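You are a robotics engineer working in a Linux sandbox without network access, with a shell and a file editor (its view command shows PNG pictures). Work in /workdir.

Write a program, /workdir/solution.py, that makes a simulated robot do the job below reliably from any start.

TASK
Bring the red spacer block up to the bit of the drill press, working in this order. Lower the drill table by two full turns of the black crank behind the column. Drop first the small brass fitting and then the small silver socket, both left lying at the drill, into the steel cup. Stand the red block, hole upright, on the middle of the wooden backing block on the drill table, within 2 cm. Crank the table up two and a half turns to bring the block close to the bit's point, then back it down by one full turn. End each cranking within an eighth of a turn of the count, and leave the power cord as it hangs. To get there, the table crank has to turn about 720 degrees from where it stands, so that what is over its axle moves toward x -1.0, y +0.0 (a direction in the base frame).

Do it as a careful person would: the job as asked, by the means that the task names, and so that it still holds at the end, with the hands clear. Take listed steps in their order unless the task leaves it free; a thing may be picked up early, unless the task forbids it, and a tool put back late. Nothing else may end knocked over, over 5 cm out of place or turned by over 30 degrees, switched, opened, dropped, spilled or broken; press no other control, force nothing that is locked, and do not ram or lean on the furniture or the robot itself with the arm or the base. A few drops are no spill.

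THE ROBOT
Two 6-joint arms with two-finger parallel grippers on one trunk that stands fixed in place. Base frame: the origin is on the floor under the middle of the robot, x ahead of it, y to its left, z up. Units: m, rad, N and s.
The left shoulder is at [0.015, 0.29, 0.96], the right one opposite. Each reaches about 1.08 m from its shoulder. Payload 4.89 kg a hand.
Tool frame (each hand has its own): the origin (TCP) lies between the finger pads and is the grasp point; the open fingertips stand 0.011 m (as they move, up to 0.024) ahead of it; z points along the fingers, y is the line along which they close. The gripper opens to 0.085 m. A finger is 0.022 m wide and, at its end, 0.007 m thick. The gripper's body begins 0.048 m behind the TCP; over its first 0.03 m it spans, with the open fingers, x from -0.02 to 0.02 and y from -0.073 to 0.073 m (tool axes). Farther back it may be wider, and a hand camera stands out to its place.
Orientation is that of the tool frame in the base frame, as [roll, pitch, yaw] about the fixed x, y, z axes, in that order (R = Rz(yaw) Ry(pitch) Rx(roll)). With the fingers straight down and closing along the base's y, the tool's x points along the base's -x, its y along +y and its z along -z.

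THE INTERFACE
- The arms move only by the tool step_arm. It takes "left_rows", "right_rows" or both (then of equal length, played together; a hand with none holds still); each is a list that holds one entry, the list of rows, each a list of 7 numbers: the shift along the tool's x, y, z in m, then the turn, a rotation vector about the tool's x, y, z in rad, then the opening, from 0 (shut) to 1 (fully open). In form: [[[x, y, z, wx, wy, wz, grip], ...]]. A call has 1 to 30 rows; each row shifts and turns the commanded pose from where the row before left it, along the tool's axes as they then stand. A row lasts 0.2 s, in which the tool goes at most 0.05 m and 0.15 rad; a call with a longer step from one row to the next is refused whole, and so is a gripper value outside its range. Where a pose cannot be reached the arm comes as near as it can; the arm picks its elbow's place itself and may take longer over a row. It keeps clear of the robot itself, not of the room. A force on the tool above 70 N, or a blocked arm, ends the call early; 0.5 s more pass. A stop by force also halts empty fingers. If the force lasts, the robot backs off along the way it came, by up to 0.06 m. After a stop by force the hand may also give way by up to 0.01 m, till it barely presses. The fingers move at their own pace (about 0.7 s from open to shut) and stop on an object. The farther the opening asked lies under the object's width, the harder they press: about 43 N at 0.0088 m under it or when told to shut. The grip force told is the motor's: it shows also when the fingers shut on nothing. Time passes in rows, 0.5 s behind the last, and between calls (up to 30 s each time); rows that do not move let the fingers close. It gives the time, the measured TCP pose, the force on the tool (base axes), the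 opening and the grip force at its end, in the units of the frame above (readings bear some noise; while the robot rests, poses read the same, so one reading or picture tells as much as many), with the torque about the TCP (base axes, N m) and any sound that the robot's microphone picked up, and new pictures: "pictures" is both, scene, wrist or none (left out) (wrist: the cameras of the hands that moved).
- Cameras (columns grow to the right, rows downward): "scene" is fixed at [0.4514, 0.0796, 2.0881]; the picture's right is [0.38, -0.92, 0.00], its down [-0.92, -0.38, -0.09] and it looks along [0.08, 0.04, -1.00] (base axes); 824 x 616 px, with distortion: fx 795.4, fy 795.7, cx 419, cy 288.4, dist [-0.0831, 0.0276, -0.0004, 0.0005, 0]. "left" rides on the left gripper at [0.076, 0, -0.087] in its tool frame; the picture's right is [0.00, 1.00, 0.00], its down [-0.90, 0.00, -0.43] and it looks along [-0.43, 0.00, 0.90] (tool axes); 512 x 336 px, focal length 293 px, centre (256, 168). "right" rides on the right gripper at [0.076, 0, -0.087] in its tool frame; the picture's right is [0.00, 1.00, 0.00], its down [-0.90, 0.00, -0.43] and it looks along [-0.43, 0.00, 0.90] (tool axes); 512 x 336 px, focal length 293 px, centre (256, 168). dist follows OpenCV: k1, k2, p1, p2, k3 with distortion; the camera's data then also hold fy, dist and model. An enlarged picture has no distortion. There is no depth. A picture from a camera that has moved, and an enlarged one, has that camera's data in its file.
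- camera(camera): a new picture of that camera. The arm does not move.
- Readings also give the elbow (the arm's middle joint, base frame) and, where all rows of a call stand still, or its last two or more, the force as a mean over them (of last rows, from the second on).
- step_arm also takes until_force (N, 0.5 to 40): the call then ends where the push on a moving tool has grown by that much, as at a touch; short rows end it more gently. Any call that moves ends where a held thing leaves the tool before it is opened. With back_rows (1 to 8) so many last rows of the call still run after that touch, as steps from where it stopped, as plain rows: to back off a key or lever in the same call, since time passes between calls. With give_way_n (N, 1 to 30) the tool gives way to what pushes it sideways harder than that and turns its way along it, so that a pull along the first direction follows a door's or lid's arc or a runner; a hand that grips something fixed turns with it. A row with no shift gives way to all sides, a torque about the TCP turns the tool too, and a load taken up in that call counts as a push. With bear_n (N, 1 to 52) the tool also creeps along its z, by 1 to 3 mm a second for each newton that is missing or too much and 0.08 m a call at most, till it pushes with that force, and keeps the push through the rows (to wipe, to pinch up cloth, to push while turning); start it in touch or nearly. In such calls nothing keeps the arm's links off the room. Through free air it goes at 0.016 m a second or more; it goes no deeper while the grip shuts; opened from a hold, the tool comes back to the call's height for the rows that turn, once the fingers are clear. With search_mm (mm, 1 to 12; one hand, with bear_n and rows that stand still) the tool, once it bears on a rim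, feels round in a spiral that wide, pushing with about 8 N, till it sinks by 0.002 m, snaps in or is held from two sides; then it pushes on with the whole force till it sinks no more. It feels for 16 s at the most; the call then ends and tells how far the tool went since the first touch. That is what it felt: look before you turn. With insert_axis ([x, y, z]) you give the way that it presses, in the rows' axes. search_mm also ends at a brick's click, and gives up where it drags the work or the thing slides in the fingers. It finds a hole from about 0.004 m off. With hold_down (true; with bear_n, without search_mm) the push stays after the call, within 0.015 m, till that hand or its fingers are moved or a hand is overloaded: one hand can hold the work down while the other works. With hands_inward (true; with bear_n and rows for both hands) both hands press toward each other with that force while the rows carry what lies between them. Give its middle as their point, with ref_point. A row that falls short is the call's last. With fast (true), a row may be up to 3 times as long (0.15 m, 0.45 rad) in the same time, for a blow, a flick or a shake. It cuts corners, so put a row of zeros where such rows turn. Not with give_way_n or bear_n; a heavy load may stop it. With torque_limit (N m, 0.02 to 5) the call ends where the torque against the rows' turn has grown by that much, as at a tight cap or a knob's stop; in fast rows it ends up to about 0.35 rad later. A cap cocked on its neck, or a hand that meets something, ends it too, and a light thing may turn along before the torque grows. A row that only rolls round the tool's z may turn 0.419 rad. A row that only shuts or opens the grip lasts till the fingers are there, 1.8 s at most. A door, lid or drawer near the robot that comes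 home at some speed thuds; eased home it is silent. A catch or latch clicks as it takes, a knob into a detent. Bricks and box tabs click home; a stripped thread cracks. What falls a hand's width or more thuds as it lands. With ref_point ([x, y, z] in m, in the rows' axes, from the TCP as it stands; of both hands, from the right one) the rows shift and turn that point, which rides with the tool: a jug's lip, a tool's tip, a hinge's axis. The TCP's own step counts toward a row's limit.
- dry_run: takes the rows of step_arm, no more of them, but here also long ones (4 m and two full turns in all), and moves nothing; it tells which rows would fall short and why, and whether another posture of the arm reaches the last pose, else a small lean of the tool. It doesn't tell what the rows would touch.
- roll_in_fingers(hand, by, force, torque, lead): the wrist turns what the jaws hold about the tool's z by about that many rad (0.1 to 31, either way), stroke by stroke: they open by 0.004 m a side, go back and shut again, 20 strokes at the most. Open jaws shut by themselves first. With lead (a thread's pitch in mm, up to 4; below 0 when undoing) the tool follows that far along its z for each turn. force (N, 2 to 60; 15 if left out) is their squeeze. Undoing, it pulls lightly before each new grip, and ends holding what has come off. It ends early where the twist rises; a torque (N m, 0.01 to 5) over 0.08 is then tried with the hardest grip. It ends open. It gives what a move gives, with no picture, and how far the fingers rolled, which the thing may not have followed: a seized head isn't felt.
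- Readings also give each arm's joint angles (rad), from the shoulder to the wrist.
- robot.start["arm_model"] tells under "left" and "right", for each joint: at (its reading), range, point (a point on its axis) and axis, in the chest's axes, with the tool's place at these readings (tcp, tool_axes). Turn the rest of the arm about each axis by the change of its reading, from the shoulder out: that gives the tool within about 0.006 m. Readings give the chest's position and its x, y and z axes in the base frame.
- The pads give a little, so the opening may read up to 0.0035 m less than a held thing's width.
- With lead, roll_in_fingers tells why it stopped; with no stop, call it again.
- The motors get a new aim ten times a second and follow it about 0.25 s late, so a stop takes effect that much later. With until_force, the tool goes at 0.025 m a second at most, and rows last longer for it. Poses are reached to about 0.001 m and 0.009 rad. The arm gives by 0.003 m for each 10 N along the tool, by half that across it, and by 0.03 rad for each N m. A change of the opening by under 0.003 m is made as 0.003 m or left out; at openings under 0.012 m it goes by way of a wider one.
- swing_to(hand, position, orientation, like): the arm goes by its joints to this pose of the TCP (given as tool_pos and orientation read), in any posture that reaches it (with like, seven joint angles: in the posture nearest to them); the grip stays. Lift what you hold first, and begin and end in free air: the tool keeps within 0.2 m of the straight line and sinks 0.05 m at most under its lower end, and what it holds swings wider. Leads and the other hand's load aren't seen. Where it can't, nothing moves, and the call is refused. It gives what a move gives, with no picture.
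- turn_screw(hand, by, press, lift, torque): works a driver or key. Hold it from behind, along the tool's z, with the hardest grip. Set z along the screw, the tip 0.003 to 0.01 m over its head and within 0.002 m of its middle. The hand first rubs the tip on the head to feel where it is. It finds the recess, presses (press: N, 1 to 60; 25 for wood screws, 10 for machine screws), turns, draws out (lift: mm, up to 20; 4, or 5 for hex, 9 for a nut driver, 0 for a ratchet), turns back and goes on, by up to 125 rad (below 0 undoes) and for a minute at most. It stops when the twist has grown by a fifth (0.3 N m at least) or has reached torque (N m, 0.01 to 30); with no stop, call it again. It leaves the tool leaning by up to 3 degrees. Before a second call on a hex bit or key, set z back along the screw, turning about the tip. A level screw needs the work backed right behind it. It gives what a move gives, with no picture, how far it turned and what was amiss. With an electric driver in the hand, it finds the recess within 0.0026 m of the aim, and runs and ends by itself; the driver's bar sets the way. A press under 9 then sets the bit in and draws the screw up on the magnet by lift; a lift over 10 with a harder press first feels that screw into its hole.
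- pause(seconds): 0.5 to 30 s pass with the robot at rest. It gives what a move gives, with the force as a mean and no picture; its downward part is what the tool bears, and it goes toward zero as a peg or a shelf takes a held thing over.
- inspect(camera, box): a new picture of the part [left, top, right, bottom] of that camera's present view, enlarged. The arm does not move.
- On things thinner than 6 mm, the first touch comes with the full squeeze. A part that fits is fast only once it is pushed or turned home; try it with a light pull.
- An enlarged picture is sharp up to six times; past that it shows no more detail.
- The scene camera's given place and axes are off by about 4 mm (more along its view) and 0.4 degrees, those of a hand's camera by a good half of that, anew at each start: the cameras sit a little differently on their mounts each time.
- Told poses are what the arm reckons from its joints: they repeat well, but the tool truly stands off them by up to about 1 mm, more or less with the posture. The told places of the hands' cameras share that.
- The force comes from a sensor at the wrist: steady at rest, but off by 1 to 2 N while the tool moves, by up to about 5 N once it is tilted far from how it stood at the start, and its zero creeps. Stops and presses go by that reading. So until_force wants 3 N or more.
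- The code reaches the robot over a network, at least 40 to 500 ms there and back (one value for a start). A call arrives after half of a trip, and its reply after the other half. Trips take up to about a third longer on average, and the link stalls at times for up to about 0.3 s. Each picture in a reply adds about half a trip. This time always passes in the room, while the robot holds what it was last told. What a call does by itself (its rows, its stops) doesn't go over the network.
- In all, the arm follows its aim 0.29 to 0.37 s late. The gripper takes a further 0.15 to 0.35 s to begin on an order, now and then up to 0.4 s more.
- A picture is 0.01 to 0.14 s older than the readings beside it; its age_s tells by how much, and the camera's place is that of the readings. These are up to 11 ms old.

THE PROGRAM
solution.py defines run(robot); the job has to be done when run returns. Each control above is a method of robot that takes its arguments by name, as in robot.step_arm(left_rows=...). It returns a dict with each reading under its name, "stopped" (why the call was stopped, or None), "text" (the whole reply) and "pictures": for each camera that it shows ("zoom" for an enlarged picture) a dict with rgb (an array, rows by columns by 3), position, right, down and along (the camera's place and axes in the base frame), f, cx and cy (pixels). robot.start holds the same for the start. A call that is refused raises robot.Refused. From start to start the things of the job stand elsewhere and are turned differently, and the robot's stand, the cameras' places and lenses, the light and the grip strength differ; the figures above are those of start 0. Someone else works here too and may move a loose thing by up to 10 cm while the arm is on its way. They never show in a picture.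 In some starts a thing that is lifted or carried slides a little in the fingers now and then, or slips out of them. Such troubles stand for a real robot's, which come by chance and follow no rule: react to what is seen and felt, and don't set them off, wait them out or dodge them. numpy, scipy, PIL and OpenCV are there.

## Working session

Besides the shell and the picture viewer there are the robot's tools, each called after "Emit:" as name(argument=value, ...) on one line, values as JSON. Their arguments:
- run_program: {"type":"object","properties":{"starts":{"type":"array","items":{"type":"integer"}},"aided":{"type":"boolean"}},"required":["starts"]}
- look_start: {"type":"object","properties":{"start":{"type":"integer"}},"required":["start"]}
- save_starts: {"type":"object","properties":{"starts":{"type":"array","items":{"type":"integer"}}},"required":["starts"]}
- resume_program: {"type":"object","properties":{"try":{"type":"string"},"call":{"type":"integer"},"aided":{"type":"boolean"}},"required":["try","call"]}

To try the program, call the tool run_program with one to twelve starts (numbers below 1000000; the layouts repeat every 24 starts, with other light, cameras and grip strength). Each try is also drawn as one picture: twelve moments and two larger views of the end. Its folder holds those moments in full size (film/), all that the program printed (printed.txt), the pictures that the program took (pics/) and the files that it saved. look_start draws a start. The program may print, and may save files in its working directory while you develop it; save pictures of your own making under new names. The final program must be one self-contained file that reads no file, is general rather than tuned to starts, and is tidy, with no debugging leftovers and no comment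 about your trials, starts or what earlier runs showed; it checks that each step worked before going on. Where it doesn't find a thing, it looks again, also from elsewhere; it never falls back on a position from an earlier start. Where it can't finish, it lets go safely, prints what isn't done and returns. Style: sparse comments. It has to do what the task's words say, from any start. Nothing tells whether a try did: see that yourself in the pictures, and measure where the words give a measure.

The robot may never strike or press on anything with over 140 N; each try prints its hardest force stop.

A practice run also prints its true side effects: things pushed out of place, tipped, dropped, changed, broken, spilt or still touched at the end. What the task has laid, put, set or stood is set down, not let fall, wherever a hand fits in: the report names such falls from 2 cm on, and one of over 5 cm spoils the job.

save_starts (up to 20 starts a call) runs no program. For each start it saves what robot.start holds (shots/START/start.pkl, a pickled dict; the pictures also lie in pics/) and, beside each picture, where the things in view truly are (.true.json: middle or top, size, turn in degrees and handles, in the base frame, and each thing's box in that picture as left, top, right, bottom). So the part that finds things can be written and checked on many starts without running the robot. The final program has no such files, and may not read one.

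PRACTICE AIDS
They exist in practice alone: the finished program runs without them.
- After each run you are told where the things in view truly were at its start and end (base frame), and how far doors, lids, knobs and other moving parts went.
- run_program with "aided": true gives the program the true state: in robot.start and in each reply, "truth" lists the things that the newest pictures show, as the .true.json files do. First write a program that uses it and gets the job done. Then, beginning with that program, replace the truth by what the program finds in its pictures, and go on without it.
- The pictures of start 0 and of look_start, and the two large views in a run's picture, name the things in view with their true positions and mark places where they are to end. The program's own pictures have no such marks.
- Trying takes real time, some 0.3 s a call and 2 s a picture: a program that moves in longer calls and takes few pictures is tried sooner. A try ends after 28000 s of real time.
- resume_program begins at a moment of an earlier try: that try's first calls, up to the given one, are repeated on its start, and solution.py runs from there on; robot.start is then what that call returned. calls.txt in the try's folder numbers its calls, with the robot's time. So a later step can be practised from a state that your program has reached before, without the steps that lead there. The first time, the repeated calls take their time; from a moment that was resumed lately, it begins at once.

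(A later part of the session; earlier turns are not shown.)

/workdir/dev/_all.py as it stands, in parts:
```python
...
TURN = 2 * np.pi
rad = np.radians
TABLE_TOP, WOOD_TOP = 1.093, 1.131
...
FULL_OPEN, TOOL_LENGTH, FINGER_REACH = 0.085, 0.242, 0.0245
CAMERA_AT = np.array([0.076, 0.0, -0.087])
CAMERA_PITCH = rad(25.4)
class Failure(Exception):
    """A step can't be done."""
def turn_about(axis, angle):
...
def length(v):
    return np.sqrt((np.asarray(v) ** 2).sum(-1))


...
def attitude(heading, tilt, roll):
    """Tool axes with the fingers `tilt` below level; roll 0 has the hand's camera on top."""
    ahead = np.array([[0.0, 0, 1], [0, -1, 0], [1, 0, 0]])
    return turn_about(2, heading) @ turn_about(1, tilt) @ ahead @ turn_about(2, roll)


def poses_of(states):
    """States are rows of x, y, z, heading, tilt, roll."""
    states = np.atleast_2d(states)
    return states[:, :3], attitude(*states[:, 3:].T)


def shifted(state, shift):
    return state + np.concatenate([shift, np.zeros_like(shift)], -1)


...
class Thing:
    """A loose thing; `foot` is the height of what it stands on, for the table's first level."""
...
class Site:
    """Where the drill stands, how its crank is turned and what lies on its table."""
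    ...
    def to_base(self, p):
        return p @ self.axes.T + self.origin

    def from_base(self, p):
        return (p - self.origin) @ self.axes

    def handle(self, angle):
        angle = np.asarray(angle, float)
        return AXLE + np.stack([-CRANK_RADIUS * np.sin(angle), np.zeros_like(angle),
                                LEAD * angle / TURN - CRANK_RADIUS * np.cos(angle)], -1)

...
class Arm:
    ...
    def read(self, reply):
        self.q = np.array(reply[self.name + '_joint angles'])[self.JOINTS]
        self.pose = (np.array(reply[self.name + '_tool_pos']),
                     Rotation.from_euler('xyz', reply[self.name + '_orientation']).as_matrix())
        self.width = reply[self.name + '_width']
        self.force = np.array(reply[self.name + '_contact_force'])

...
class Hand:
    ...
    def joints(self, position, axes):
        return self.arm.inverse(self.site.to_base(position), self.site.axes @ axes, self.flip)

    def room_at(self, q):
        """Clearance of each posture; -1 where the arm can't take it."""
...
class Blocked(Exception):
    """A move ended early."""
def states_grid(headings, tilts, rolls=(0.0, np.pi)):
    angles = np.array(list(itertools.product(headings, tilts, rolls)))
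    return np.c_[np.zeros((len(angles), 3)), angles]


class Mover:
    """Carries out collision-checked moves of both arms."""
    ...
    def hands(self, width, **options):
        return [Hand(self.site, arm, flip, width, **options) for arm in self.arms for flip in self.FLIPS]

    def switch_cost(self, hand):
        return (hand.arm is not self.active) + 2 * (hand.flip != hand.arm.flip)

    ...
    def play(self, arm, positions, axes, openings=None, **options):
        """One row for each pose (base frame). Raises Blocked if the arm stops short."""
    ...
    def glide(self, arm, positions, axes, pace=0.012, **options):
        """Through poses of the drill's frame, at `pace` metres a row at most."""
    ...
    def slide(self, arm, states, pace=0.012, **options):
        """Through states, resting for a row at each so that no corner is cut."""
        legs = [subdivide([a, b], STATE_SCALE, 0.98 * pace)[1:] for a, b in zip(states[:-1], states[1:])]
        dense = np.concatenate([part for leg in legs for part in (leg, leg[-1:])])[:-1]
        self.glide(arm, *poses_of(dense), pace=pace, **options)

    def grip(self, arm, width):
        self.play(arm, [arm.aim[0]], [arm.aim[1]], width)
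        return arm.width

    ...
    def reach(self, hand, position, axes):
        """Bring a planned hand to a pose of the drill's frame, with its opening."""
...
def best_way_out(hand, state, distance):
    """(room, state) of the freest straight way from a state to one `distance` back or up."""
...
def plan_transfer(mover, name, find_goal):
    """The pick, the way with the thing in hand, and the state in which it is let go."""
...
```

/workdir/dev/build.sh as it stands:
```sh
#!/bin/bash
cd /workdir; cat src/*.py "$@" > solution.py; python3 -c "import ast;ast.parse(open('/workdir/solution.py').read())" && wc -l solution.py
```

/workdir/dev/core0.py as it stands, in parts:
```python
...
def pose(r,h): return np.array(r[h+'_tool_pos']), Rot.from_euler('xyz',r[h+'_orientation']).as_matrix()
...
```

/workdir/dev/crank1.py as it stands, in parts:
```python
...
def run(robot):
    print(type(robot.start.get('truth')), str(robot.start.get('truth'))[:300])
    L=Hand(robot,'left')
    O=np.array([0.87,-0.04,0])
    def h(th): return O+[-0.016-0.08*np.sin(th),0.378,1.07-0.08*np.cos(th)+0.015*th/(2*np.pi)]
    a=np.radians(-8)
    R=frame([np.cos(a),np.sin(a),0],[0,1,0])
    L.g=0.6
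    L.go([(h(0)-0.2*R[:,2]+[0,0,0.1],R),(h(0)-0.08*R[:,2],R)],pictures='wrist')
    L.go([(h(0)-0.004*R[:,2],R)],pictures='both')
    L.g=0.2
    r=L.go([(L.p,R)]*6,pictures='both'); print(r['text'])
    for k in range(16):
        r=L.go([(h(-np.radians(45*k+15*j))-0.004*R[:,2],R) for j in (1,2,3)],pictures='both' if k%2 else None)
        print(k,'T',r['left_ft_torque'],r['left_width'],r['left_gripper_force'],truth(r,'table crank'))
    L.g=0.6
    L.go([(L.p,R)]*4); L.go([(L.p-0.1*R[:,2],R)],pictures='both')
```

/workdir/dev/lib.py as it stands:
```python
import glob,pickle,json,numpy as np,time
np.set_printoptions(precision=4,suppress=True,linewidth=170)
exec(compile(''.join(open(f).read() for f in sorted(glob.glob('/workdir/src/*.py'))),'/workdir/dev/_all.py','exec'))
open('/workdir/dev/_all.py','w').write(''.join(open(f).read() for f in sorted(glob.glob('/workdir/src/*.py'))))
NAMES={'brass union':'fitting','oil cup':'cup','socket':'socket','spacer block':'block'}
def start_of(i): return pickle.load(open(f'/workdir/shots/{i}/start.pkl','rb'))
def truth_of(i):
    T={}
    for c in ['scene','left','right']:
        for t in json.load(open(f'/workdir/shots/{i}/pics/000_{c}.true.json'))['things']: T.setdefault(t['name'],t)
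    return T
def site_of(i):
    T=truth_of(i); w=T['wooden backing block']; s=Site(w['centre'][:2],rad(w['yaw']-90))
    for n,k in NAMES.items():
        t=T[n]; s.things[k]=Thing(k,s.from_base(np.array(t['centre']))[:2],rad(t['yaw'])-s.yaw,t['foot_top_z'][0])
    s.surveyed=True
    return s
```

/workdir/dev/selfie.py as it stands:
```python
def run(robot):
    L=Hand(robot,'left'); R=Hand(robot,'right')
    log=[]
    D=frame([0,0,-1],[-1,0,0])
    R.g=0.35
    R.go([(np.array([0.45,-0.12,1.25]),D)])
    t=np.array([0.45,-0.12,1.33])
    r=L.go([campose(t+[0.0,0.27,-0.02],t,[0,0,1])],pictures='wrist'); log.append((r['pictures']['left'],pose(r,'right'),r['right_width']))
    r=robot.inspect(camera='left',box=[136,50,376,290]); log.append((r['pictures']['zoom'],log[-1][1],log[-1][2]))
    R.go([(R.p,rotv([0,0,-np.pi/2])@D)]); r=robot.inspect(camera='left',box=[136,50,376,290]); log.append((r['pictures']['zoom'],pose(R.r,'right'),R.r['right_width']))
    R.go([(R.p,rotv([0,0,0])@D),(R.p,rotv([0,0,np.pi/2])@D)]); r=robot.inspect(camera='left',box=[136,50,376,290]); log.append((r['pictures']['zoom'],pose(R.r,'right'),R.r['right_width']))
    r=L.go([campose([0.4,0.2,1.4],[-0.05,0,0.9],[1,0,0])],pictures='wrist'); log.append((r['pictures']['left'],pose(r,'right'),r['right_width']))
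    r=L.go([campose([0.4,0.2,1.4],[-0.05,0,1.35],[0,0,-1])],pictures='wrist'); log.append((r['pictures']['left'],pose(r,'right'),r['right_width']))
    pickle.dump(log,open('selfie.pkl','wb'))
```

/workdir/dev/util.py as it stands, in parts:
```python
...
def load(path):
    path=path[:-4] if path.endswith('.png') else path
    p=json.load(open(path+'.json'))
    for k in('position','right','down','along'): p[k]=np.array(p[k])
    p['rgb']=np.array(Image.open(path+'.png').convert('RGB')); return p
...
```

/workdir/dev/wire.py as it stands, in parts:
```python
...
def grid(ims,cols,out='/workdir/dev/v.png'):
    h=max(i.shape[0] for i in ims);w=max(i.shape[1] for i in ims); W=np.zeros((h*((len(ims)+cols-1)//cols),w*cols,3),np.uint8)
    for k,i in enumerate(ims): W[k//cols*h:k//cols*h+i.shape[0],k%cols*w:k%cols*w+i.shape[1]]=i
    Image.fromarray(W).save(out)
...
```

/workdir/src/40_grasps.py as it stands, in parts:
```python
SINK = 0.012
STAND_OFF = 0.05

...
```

```bash
cd /workdir; cat > src/45_crank.py <<'E'


@dataclass
class Strokes:
    """How a hand works the crank: it turns with the fixed handle, lets go, swings back and grips again."""
    hand: Hand
    lean: float
    low: float
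    high: float

    def poses(self, angles, pitches, back=0.0):
        angles, pitches = np.broadcast_arrays(np.atleast_1d(angles), pitches)
        axes = turn_about(1, pitches) @ attitude(-self.lean, 0.0, -np.pi / 2)
        return self.hand.site.handle(angles) - (0.005 + back) * axes[:, :, 2], axes


def plan_strokes(mover, first, last):
    """The arm, lean and range of pitch with the most room over the whole cranking."""
    angles = np.linspace(first, last, int(abs(last - first) / rad(25)) + 2)
    pitches = rad(np.arange(-30, 91, 7.5))
    options = []
    for hand, lean in itertools.product(mover.hands(0.04, skip=('handle',)), rad([0, 10, 20])):
        strokes = Strokes(hand, lean, 0.0, 0.0)
        q = hand.joints(*strokes.poses(np.tile(angles, len(pitches)), pitches.repeat(len(angles))))
        rooms = hand.room_at(q).reshape(len(pitches), -1).min(1)
        ease = np.nan_to_num(np.abs(np.sin(q[:, 4]))).reshape(len(pitches), -1).min(1)
        ends = hand.joints(*strokes.poses(np.tile([first, last], len(pitches)), pitches.repeat(2), CRANK_STAND_OFF))
        rooms = np.minimum(rooms, replace(hand, width=FULL_OPEN).room_at(ends).reshape(-1, 2).min(1))
        for steps in (4, 6, 8):
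            for k in range(len(pitches) - steps):
                room, free = rooms[k:k + steps + 1].min(), ease[k:k + steps + 1].min()
                score = min(room, 0.018) + 0.02 * min(free, 0.45) + 0.0008 * steps - 0.005 * abs(lean - rad(10))
                options.append((score - 0.001 * abs(pitches[k]), room,
                                Strokes(hand, lean, pitches[k], pitches[k + steps])))
    _, room, strokes = max(options, key=lambda option: option[0])
    if room < 0.005:
        raise Failure('no arm can work the crank')
    return strokes
E
sed -i 's/^STAND_OFF = 0.05/STAND_OFF, CRANK_STAND_OFF = 0.05, 0.075/' src/40_grasps.py
cat > src/46_views.py <<'E'


def find_view(mover, target, heading, elevation, distance, margin=0.025, taken=()):
    """The hand and state nearest to the wished one whose camera has the target clear of the fingers."""
    states = states_grid(heading + rad(np.arange(-60, 61, 10)), elevation + rad(np.arange(-20, 21, 5)))
    ranges = np.repeat(distance + np.array([-0.03, 0, 0.03, 0.06, 0.1]), len(states))
    states = np.tile(states, (5, 1))
    sights = poses_of(states)[1][:, :, 2]
    costs = (np.abs(states[:, 3] - heading) + 1.5 * np.abs(states[:, 4] - elevation) + 5 * np.abs(ranges - distance)
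             + 0.25 * (states[:, 5] > 0))
    for sight in taken:
        costs += 5 * np.maximum(0.5 - length(sights - sight), 0)
    states[:, 4] -= (CAMERA_PITCH - rad(6)) * np.cos(states[:, 5])
    states[:, :3] = target - ranges[:, None] * sights - poses_of(states)[1] @ CAMERA_AT
    options = []
    for hand in mover.hands(FULL_OPEN):
        order = np.argsort(costs)
        order = order[~np.isnan(hand.joints(*poses_of(states[order]))[:, 0])]
        for part in np.array_split(order, len(order) // 100 + 1):
            free = part[hand.room(states[part]) > margin] if len(part) else []
            if len(free):
                options.append((costs[free[0]] + 0.3 * mover.switch_cost(hand), hand, states[free[0]], sights[free[0]]))
                break
    return min(options, key=lambda option: option[0])[1:] if options else None
E
cat > dev/t7.py <<'E'
exec(open('/workdir/dev/lib.py').read())
import sys
class R: pass
def fmt(s): return '(%.3f %.3f %.3f h%.0f t%.0f %s)'%(*s[:3],*np.degrees(s[3:5]),'dn' if s[5] else 'up')
for i in eval(sys.argv[1]):
    r=R(); r.start=start_of(i); m=Mover(r); m.site=site_of(i); m.active=m.arms[0]
    t=time.time(); o=[]
    for a,b in((0,-2),(-2,0.5),(0.5,-0.5)):
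        s=plan_strokes(m,a*TURN,b*TURN); o.append('%s %.0f %.0f..%.0f'%(s.hand.arm.name,*np.degrees([s.lean,s.low,s.high])))
    print(i,m.site.origin[:2],o,'%.1fs'%(time.time()-t))
    m.site.surveyed=False; m.site.things={'wood':m.site.things['wood']}; tk=[];o=[]
    for h in(-25,20,70):
        hand,st,sg=find_view(m,np.array([0,0,WOOD_TOP+0.01]),rad(h),rad(48),0.28,taken=tk); tk.append(sg); m.active=hand.arm
        o.append(hand.arm.name+fmt(st))
    print('    ',*o,'%.1fs'%(time.time()-t))
E
OMP_NUM_THREADS=1 python3 dev/t7.py "range(0,12)" > dev/o1.txt & OMP_NUM_THREADS=1 python3 dev/t7.py "range(12,24)" > dev/o2.txt; wait; cat dev/o1.txt dev/o2.txt
```

```text
0 [ 0.72 -0.04] ['left 10 7..53', 'left 10 7..53', 'left 10 0..60'] 0.6s
     right(-0.134 0.062 1.241 h-25 t29 up) left(-0.138 -0.050 1.241 h20 t29 up) right(-0.047 -0.130 1.253 h70 t34 up) 0.7s
1 [ 0.67 -0.04] ['left 10 15..60', 'left 10 15..60', 'left 10 7..53'] 0.8s
     right(-0.134 0.062 1.241 h-25 t29 up) left(-0.138 -0.050 1.241 h20 t29 up) right(-0.047 -0.130 1.253 h70 t34 up) 0.9s
2 [ 0.82 -0.04] ['left 10 7..53', 'left 10 7..53', 'left 10 7..53'] 0.6s
     right(-0.134 0.062 1.241 h-25 t29 up) left(-0.138 -0.050 1.241 h20 t29 up) right(-0.047 -0.130 1.253 h70 t34 up) 0.7s
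3 [0.82 0.01] ['left 10 0..60', 'left 10 0..60', 'left 10 0..60'] 0.6s
     right(-0.134 0.062 1.241 h-25 t29 up) left(-0.138 -0.050 1.241 h20 t29 up) right(-0.047 -0.130 1.253 h70 t34 up) 0.7s
4 [ 0.77 -0.04] ['left 10 0..60', 'left 10 0..60', 'left 10 0..60'] 1.0s
     right(-0.134 0.062 1.241 h-25 t29 up) left(-0.138 -0.050 1.241 h20 t29 up) right(-0.047 -0.130 1.253 h70 t34 up) 1.1s
5 [0.77 0.06] ['left 10 0..60', 'left 10 0..60', 'left 10 0..60'] 0.6s
     right(-0.134 0.062 1.241 h-25 t29 up) left(-0.138 -0.050 1.241 h20 t29 up) right(-0.047 -0.130 1.253 h70 t34 up) 0.7s
6 [0.72 0.01] ['left 10 7..53', 'left 10 7..53', 'left 10 0..60'] 0.5s
     right(-0.134 0.062 1.241 h-25 t29 up) left(-0.138 -0.050 1.241 h20 t29 up) right(-0.047 -0.130 1.253 h70 t34 up) 0.7s
7 [ 0.87 -0.04] ['left 10 7..53', 'left 10 7..53', 'left 10 7..53'] 0.7s
     right(-0.134 0.062 1.241 h-25 t29 up) left(-0.138 -0.050 1.241 h20 t29 up) right(-0.047 -0.130 1.253 h70 t34 up) 0.9s
8 [ 0.67 -0.04] ['left 10 15..60', 'left 10 15..60', 'left 10 7..53'] 0.8s
     right(-0.134 0.062 1.241 h-25 t29 up) left(-0.138 -0.050 1.241 h20 t29 up) right(-0.047 -0.130 1.253 h70 t34 up) 1.0s
9 [0.72 0.01] ['left 10 7..53', 'left 10 7..53', 'left 10 0..60'] 0.7s
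     right(-0.134 0.062 1.241 h-25 t29 up) left(-0.138 -0.050 1.241 h20 t29 up) right(-0.047 -0.130 1.253 h70 t34 up) 0.9s
10 [ 0.72 -0.04] ['left 10 7..53', 'left 10 7..53', 'left 10 0..60'] 0.7s
     right(-0.134 0.062 1.241 h-25 t29 up) left(-0.138 -0.050 1.241 h20 t29 up) right(-0.047 -0.130 1.253 h70 t34 up) 1.0s
11 [ 0.87 -0.04] ['left 10 7..53', 'left 10 7..53', 'left 10 7..53'] 0.9s
     right(-0.134 0.062 1.241 h-25 t29 up) left(-0.138 -0.050 1.241 h20 t29 up) right(-0.047 -0.130 1.253 h70 t34 up) 1.1s
12 [0.72 0.01] ['left 10 7..53', 'left 10 7..53', 'left 10 0..60'] 0.9s
     right(-0.134 0.062 1.241 h-25 t29 up) left(-0.138 -0.050 1.241 h20 t29 up) right(-0.047 -0.130 1.253 h70 t34 up) 1.1s
13 [ 0.77 -0.04] ['left 10 0..60', 'left 10 0..60', 'left 10 0..60'] 0.8s
     right(-0.134 0.062 1.241 h-25 t29 up) left(-0.138 -0.050 1.241 h20 t29 up) right(-0.047 -0.130 1.253 h70 t34 up) 0.9s
14 [ 0.82 -0.04] ['left 10 7..53', 'left 10 7..53', 'left 10 7..53'] 0.6s
     right(-0.134 0.062 1.241 h-25 t29 up) left(-0.138 -0.050 1.241 h20 t29 up) right(-0.047 -0.130 1.253 h70 t34 up) 0.8s
15 [ 0.72 -0.04] ['left 10 7..53', 'left 10 7..53', 'left 10 0..60'] 1.0s
     right(-0.134 0.062 1.241 h-25 t29 up) left(-0.138 -0.050 1.241 h20 t29 up) right(-0.047 -0.130 1.253 h70 t34 up) 1.1s
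16 [0.502 0.94 ] ['left 20 30..60', 'left 20 30..60', 'left 20 30..60'] 0.6s
     left(-0.134 0.062 1.241 h-25 t29 up) left(-0.128 -0.074 1.241 h30 t29 up) left(-0.026 -0.145 1.241 h80 t29 up) 0.7s
17 [ 0.77 -0.04] ['left 10 0..60', 'left 10 0..60', 'left 10 0..60'] 0.6s
     right(-0.134 0.062 1.241 h-25 t29 up) left(-0.138 -0.050 1.241 h20 t29 up) right(-0.047 -0.130 1.253 h70 t34 up) 0.7s
18 [ 0.67 -0.04] ['left 10 15..60', 'left 10 15..60', 'left 10 7..53'] 0.6s
     right(-0.134 0.062 1.241 h-25 t29 up) left(-0.138 -0.050 1.241 h20 t29 up) right(-0.047 -0.130 1.253 h70 t34 up) 0.8s
19 [ 0.87 -0.04] ['left 10 7..53', 'left 10 7..53', 'left 10 7..53'] 1.3s
     right(-0.134 0.062 1.241 h-25 t29 up) left(-0.138 -0.050 1.241 h20 t29 up) right(-0.047 -0.130 1.253 h70 t34 up) 1.5s
20 [ 0.67 -0.04] ['left 10 15..60', 'left 10 15..60', 'left 10 7..53'] 1.2s
     right(-0.134 0.062 1.241 h-25 t29 up) left(-0.138 -0.050 1.241 h20 t29 up) right(-0.047 -0.130 1.253 h70 t34 up) 1.3s
21 [ 0.77 -0.04] ['left 10 0..60', 'left 10 0..60', 'left 10 0..60'] 0.5s
     right(-0.134 0.062 1.241 h-25 t29 up) left(-0.138 -0.050 1.241 h20 t29 up) right(-0.047 -0.130 1.253 h70 t34 up) 0.6s
22 [ 0.82 -0.04] ['left 10 7..53', 'left 10 7..53', 'left 10 7..53'] 1.0s
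     right(-0.134 0.062 1.241 h-25 t29 up) left(-0.138 -0.050 1.241 h20 t29 up) right(-0.047 -0.130 1.253 h70 t34 up) 1.1s
23 [ 0.481 -0.538] ['left 10 7..38', 'left 10 7..38', 'left 10 7..38'] 0.8s
     right(-0.134 0.062 1.241 h-25 t29 up) right(-0.091 -0.033 1.290 h20 t62 dn) right(-0.047 -0.130 1.253 h70 t34 up) 0.9s
```

```bash
cd /workdir; cat > src/70_job.py <<'E'


class Job:
    def __init__(self, robot):
        self.mover = Mover(robot)
        self.eyes = Eyes(self.mover)

    @property
    def site(self):
        return self.mover.site

    def work_crank(self, goal):
        mover, site = self.mover, self.site
        strokes = plan_strokes(mover, site.crank, goal)
        arm = strokes.hand.arm
        pitch = strokes.high if goal < site.crank else strokes.low
        position, axes = strokes.poses(site.crank, pitch, CRANK_STAND_OFF)
        mover.reach(replace(strokes.hand, width=FULL_OPEN), position[0], axes[0])
        self.eyes.find_crank(arm)
        count = int(np.ceil(abs(goal - site.crank) / (strokes.high - strokes.low) - 0.05))
        step = (goal - site.crank) / count
        shares = np.linspace(0, 1, int(abs(step) / 0.125) + 2)[1:]
        shares = np.r_[shares, 1, 1]
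        shut, loose = 2 * HANDLE_RADIUS - 0.01, 2 * HANDLE_RADIUS + 0.012
        mover.grip(arm, 0.05)
        mover.glide(arm, *strokes.poses(site.crank, pitch), until_force=15)
        mover.grip(arm, shut)
        for k in range(count):
            if abs(arm.width - 2 * HANDLE_RADIUS) > 0.004:
                raise Blocked('the crank handle is not in the hand')
            print(k, arm.width, arm.force.round(1))
            angles, pitches = site.crank + step * shares, pitch + step * shares
            openings = [shut] * (len(shares) - 1) + [loose]
            if k < count - 1:
                angles = np.r_[angles, np.full(len(shares), angles[-1])]
                pitches = np.r_[pitches, pitch + step * (1 - shares)]
                openings += [loose] * (len(shares) - 1) + [shut]
            position, axes = strokes.poses(angles, pitches)
            mover.play(arm, site.to_base(position), site.axes @ axes, openings)
            site.crank += step
        mover.grip(arm, 0.05)
        mover.glide(arm, *strokes.poses(site.crank, pitch + step, CRANK_STAND_OFF))
        mover.grip(arm, FULL_OPEN)
        self.eyes.find_crank(arm)

    def take(self, name, find_goal):
        mover = self.mover
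        pick, route, state = plan_transfer(mover, name, find_goal)
        arm = pick.hand.arm
        position, axes = poses_of(pick.entry)
        mover.reach(pick.hand, position[0], axes[0])
        self.eyes.confirm(arm, name)
        mover.slide(arm, [pick.entry, pick.state], until_force=8)
        width = mover.grip(arm, pick.span - 0.012)
        print(name, arm.name, np.degrees(pick.state[3:]).round(), 'width', width, arm.force.round(1))
        mover.slide(arm, [pick.state, *route])
        self.eyes.confirm(arm, 'cup')
        print('carried', arm.width)
        return pick, route, state

    def drop_in_cup(self, name):
        mover = self.mover
        pick, route, state = self.take(name, find_drop)
        arm = pick.hand.arm
        mover.slide(arm, [route[-1], state], until_force=8)
        mover.grip(arm, pick.span + 0.008)
        del self.site.things[name]
        mover.slide(arm, [state, route[-1]])
        self.eyes.confirm(arm, 'cup')

    def stand_block(self):
        mover = self.mover
        pick, route, state = self.take('block', find_stand)
        arm = pick.hand.arm
        try:
            mover.slide(arm, [route[-1], shifted(state, -0.006 * UP)], pace=0.002, until_force=4)
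        except Blocked as stop:
            print(stop, self.site.from_base(arm.pose[0]) - state[:3], arm.force)
        mover.grip(arm, pick.hand.width)
        self.eyes.confirm(arm, 'block')
        self.site.things['block'] = Thing('block', np.zeros(2), state[3])
        mover.slide(arm, [state, best_way_out(pick.hand, state, STAND_OFF)[1]])
        self.eyes.confirm(arm, 'block')

    def run(self):
        self.eyes.find_drill()
        self.eyes.survey()
        self.work_crank(self.site.crank - 2 * TURN)
        self.eyes.survey()
        for name in ('fitting', 'socket'):
            self.drop_in_cup(name)
            self.eyes.survey()
        self.stand_block()
        self.eyes.survey()
        self.work_crank(self.site.crank + 2.5 * TURN)
        self.work_crank(self.site.crank - TURN)


def run(robot):
    Job(robot).run()
E
cat > dev/aided.py <<'E'


import pickle, time, traceback
NAMES = {'brass union': 'fitting', 'oil cup': 'cup', 'socket': 'socket', 'spacer block': 'block'}
LOG = []


class Eyes:
    def __init__(self, mover):
        self.mover = mover
        self.T = {}
        self.eat(mover.robot.start, 'start', None)

    def eat(self, reply, label, arm):
        for t in reply.get('truth') or []:
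            old = self.T.get(t['name'])
            if old and t['name'] in NAMES and length(np.subtract(old['centre'], t['centre'])[:2]) > 0.003:
                print('  moved', t['name'], old['centre'], t['centre'], t['yaw'], t['tilt'], label)
            self.T[t['name']] = t
        s = self.mover.site
        for k, p in reply['pictures'].items():
            LOG.append(dict(label=label, camera=k, picture=dict(p), truth=dict(self.T), seen=[t['name'] for t in reply.get('truth') or []],
                            crank=s.crank if s else 0.0, pose=arm.pose if arm else None, width=arm.width if arm else None,
                            arm=arm.name if arm else None, clock=reply.get('clock')))

    def shoot(self, arm, label, box=None):
        r = self.mover.robot
        self.eat(r.inspect(camera=arm.name, box=box) if box else r.camera(camera=arm.name), label, arm)

    def find_drill(self):
        w = self.T['wooden backing block']
        self.mover.site = Site(w['centre'][:2], rad(w['yaw'] - 90))

    def update(self):
        s = self.mover.site
        for n, k in NAMES.items():
            t = self.T[n]
            xy = s.from_base(np.array(t['centre']))[:2]
            if k != 'cup' and length(xy - s.from_base(np.array(self.T['oil cup']['centre']))[:2]) < 0.03:
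                s.things.pop(k, None)
                continue
            s.things[k] = Thing(k, xy, rad(t['yaw']) - s.yaw, WOOD_TOP if abs(xy[0]) < 0.08 and abs(xy[1]) < 0.105 else TABLE_TOP)
        s.surveyed = True

    def survey(self):
        m, taken = self.mover, []
        for h in (70, 20, -25):
            hand, state, sight = find_view(m, np.array([0, 0, WOOD_TOP + m.site.level + 0.01]), rad(h), rad(48), 0.28, taken=taken)
            taken.append(sight)
            p, a = poses_of(state)
            m.reach(hand, p[0], a[0])
            self.shoot(hand.arm, 'survey')
            if ZOOM:
                self.shoot(hand.arm, 'zoom', [128, 50, 384, 218])
        self.update()

    def find_crank(self, arm):
        self.shoot(arm, 'crank')
        print('crank', self.T['table crank']['now'], np.degrees(self.mover.site.crank), self.mover.reply['clock'])

    def confirm(self, arm, name):
        self.shoot(arm, 'confirm ' + name)


ZOOM = True


def run(robot):
    try:
        Job(robot).run()
    except Exception:
        print(traceback.format_exc()[-900:])
    pickle.dump(LOG, open('log.pkl', 'wb'))
E
dev/build.sh dev/aided.py
```

```text
964 solution.py
```

Emit:
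run_program(starts=[7], aided=true)

```text
start 7: the program ran to its end; ended at 557 s after 179 calls; force stops 0; side effects: none; picture: runs/006_start7/film.png
truly, at the start (base frame, m): table crank middle [0.854, 0.305, 1.013], turned to -0.0 degrees (shut -2160.0, open 720.0); brass union middle [0.812, 0.025, 1.138], turned 152.0 degrees; oil cup middle [0.911, 0.025, 1.169], turned 59.0 degrees; socket middle [0.836, -0.075, 1.145], turned 11.0 degrees; spacer block middle [0.745, -0.011, 1.106], turned 90.0 degrees; wooden backing block middle [0.87, -0.04, 1.112], turned 90.0 degrees
truly, at the end (base frame, m): table crank middle [0.857, 0.305, 1.12], turned to -177.1 degrees (shut -2160.0, open 720.0); brass union middle [0.912, 0.037, 1.135], turned 174.0 degrees; oil cup middle [0.911, 0.028, 1.162], turned 59.0 degrees; socket middle [0.905, 0.021, 1.139], turned -75.0 degrees; spacer block middle [0.87, -0.041, 1.137], turned 89.0 degrees; wooden backing block middle [0.87, -0.04, 1.105], turned 90.0 degrees; drill press cord middle [0.999, 0.314, 1.048]; drill table middle [0.88, 0.062, 1.034], slid to -0.0074 (shut -0.09, open 0.03); drill chuck middle [0.874, -0.041, 1.331], turned to 0.0 degrees (shut 0.0, open 360.0)
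truly, parts that move: table crank turns from -2160 (shut) to 720 (open) degrees: -0 at the start, -719.7 to 175.7 on the way, -177.1 at the end; drill chuck turns from 0 (shut) to 360 (open) degrees: 0 at the start, 0 to 0 on the way, 0 at the end; drill quill slides from 0 (shut) to 90 (open) mm: -0 at the start, -0 to -0 on the way, -0 at the end; drill feed handle turns from 0 (shut) to 150 (open) degrees: -0 at the start, -0 to -0 on the way, -0 at the end; drill table slides from -90 (shut) to 30 (open) mm: -0 at the start, -30 to 7.3 on the way, -7.4 at the end
crank -0.0 0.0 46.3
0 0.0211 [0.3 0.6 1.8]
1 0.0211 [-3.7  0.5  1. ]
2 0.0216 [-4.8  1.1  0.8]
3 0.0216 [-1.4  0.8  1.2]
4 0.0216 [2.  0.5 5.7]
5 0.0216 [0.2 0.9 2.4]
6 0.0216 [0.1 0.7 0.9]
7 0.0216 [-3.6  0.4  0.7]
8 0.0216 [-3.3  0.6  0.9]
9 0.0211 [-2.7  0.6  0.9]
10 0.0211 [-5.9  0.9  0.9]
11 0.0216 [-4.2  0.9  0.3]
12 0.0216 [2.3 1.  5.1]
13 0.0216 [-0.6  0.5  3.9]
14 0.0216 [2.  0.5 1.8]
15 0.0216 [-8.2  0.8  0.7]
crank -718.4 -720.0000000000002 144.0
fitting right [332.  35.   0.] width 0.0153 [-0.6  1.7 -1.3]
  moved brass union [0.812, 0.025, 1.108] [0.91, 0.024, 1.208] 167.0 8 confirm cup
carried 0.0153
  moved brass union [0.91, 0.024, 1.208] [0.912, 0.038, 1.112] 174.0 0 confirm cup
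  moved oil cup [0.911, 0.025, 1.139] [0.911, 0.029, 1.139] 59.0 0 confirm cup
socket right [ 0. 35.  0.] width 0.0209 [-0.4  1.1 -1.2]
  moved socket [0.836, -0.075, 1.116] [0.908, 0.028, 1.209] 0.0 6 confirm cup
carried 0.0209
  moved socket [0.908, 0.028, 1.209] [0.905, 0.021, 1.116] -74.0 86 confirm cup
block right [360.  35.   0.] width 0.04 [-0.9  1.2 -0.3]
  moved spacer block [0.745, -0.011, 1.076] [0.87, -0.041, 1.125] 89.0 0 confirm cup
carried 0.04
stopped in row 9 (right hand): the force on the tool changed by as much as was asked; the commanded pose now lies on the row's line, as far along as the tool got [-0.00077784 -0.0015     -0.0007633 ] [0.2 0.8 0.1]
crank -719.2 -720.0000000000002 380.5
0 0.0211 [-4.6  1.5 -7. ]
1 0.0211 [-6.1  1.6 -5.3]
2 0.0216 [-5.9  1.3 -2.5]
3 0.0211 [-6.9  1.3 -6.5]
4 0.0211 [-7.9  1.2 -3.4]
5 0.0211 [-2.9  1.1  2.1]
6 0.0211 [ 7.6  1.  11.5]
7 0.0211 [-2.3  1.2 -0.2]
8 0.0216 [-3.9  1.7 -2.7]
9 0.0216 [-10.9   1.6 -15.6]
10 0.0211 [-12.2   2.   -7.4]
11 0.0211 [-7.2  1.4 -5.4]
12 0.0211 [-7.3 -0.1 -1. ]
13 0.0211 [-1.6  1.6  6.1]
14 0.0211 [ 4.4  1.3 11.1]
15 0.0216 [-2.7  2.1 -0.5]
16 0.0211 [-1.   2.9 -2.4]
17 0.0216 [-10.8   0.3 -11.6]
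18 0.0216 [-14.5   2.2  -8.7]
19 0.0211 [-5.4  2.6 -7.8]
crank 175.6 180.00000000000006 502.3
crank 175.6 180.00000000000006 503.5
0 0.0211 [-2.5  1.9  0.8]
1 0.0211 [-1.5  1.1  0.6]
2 0.0216 [11.3  0.2  1.5]
3 0.0216 [8.8 1.1 5.1]
4 0.0216 [-0.5  0.9  1.1]
5 0.0216 [-1.7  0.8  0.7]
6 0.0216 [6.  1.1 3.2]
7 0.0216 [4.5 0.8 4.4]
crank -177.1 -179.99999999999994 556.8
```

View /workdir/runs/006_start7/film.png

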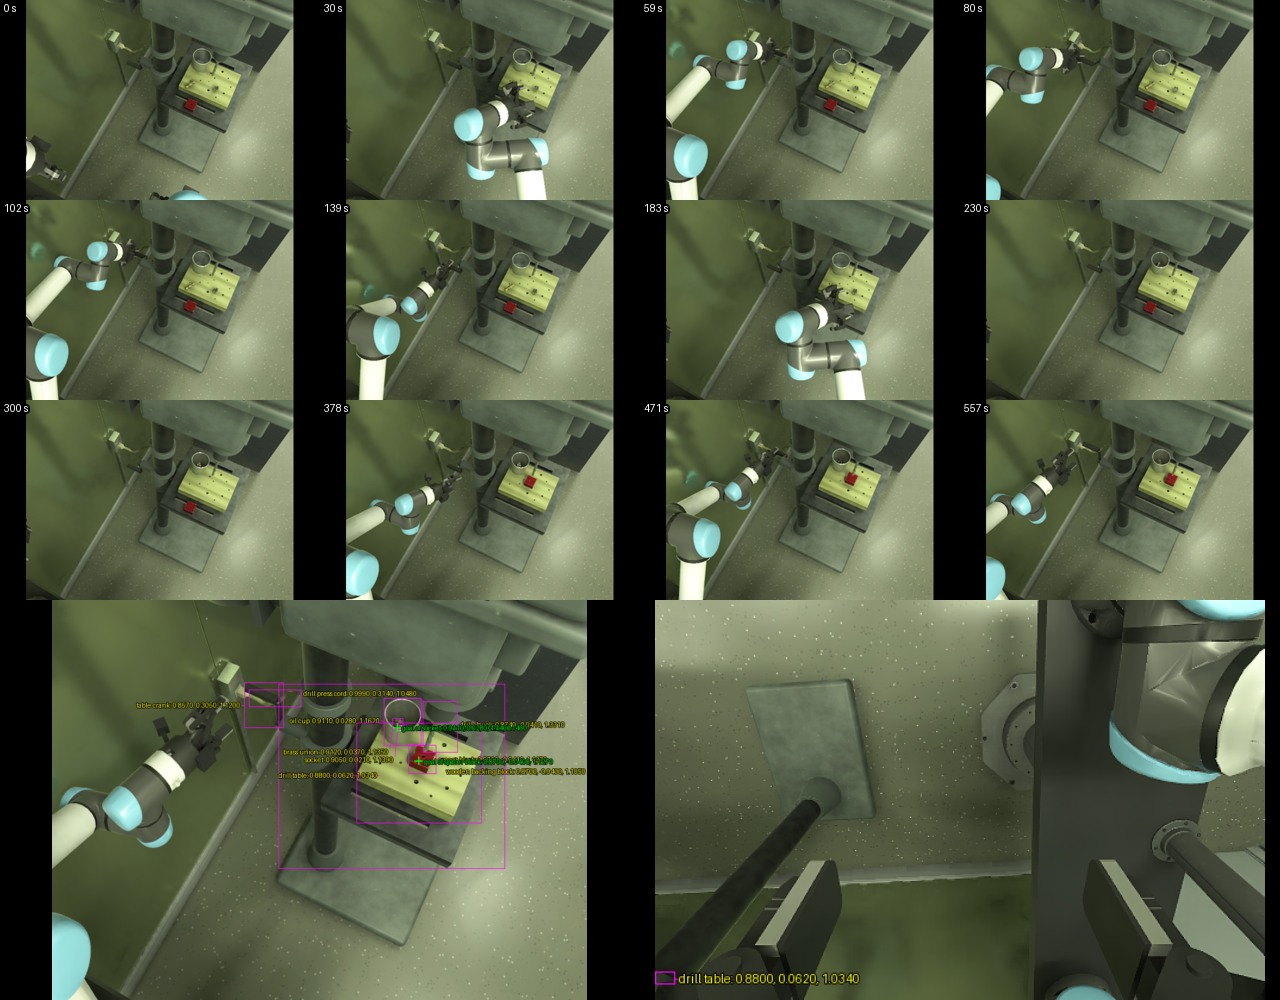

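```bash
cd /workdir; ls runs/006_start7 ; ls runs/006_start7/pics/*.png | xargs -n1 basename | tr '\n' ' '; python3 - <<'E'
import pickle,sys
sys.path.insert(0,'dev')
from wire import *
L=pickle.load(open('runs/006_start7/log.pkl','rb'))
print([(k,l['label'],l['camera']) for k,l in enumerate(L)])
print(L[4]['picture'].keys())
ims=[l['picture']['rgb'] for l in L if l['label'] in('survey','zoom')][6:12]
grid([cv2.resize(i,None,fx=1.25,fy=1.25,interpolation=cv2.INTER_CUBIC) for i in ims[::2]+ims[1::2]],3)
E
```

```text
calls.txt
film
film.png
log.pkl
pics
printed.txt
solution.py
000_left.png 000_right.png 000_scene.png 004_right.png 005_zoom.png 009_left.png 010_zoom.png 016_right.png 017_zoom.png 023_left.png 060_left.png 066_right.png 067_zoom.png 071_left.png 072_zoom.png 077_right.png 078_zoom.png 081_right.png 086_right.png 091_right.png 097_right.png 098_zoom.png 102_left.png 103_zoom.png 108_right.png 109_zoom.png 112_right.png 117_right.png 121_right.png 126_right.png 127_zoom.png 130_left.png 131_zoom.png 136_right.png 137_zoom.png 140_right.png 145_right.png 148_right.png 150_right.png 155_right.png 156_zoom.png 159_left.png 160_zoom.png 165_right.png 166_zoom.png 171_left.png 203_left.png 205_left.png 222_left.png [(0, 'start', 'scene'), (1, 'start', 'right'), (2, 'start', 'left'), (3, 'survey', 'right'), (4, 'zoom', 'zoom'), (5, 'survey', 'left'), (6, 'zoom', 'zoom'), (7, 'survey', 'right'), (8, 'zoom', 'zoom'), (9, 'crank', 'left'), (10, 'crank', 'left'), (11, 'survey', 'right'), (12, 'zoom', 'zoom'), (13, 'survey', 'left'), (14, 'zoom', 'zoom'), (15, 'survey', 'right'), (16, 'zoom', 'zoom'), (17, 'confirm fitting', 'right'), (18, 'confirm cup', 'right'), (19, 'confirm cup', 'right'), (20, 'survey', 'right'), (21, 'zoom', 'zoom'), (22, 'survey', 'left'), (23,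 'zoom', 'zoom'), (24, 'survey', 'right'), (25, 'zoom', 'zoom'), (26, 'confirm socket', 'right'), (27, 'confirm cup', 'right'), (28, 'confirm cup', 'right'), (29, 'survey', 'right'), (30, 'zoom', 'zoom'), (31, 'survey', 'left'), (32, 'zoom', 'zoom'), (33, 'survey', 'right'), (34, 'zoom', 'zoom'), (35, 'confirm block', 'right'), (36, 'confirm cup', 'right'), (37, 'confirm block', 'right'), (38, 'confirm block', 'right'), (39, 'survey', 'right'), (40, 'zoom', 'zoom'), (41, 'survey', 'left'), (42, 'zoom', 'zoom'), (43, 'survey', 'right'), (44, 'zoom', 'zoom'), (45, 'crank', 'left'), (46, 'crank', 'left'), (47, 'crank', 'left'), (48, 'crank', 'left')]
dict_keys(['position', 'right', 'down', 'along', 'f', 'cx', 'cy', 'age_s', 'rgb'])
```

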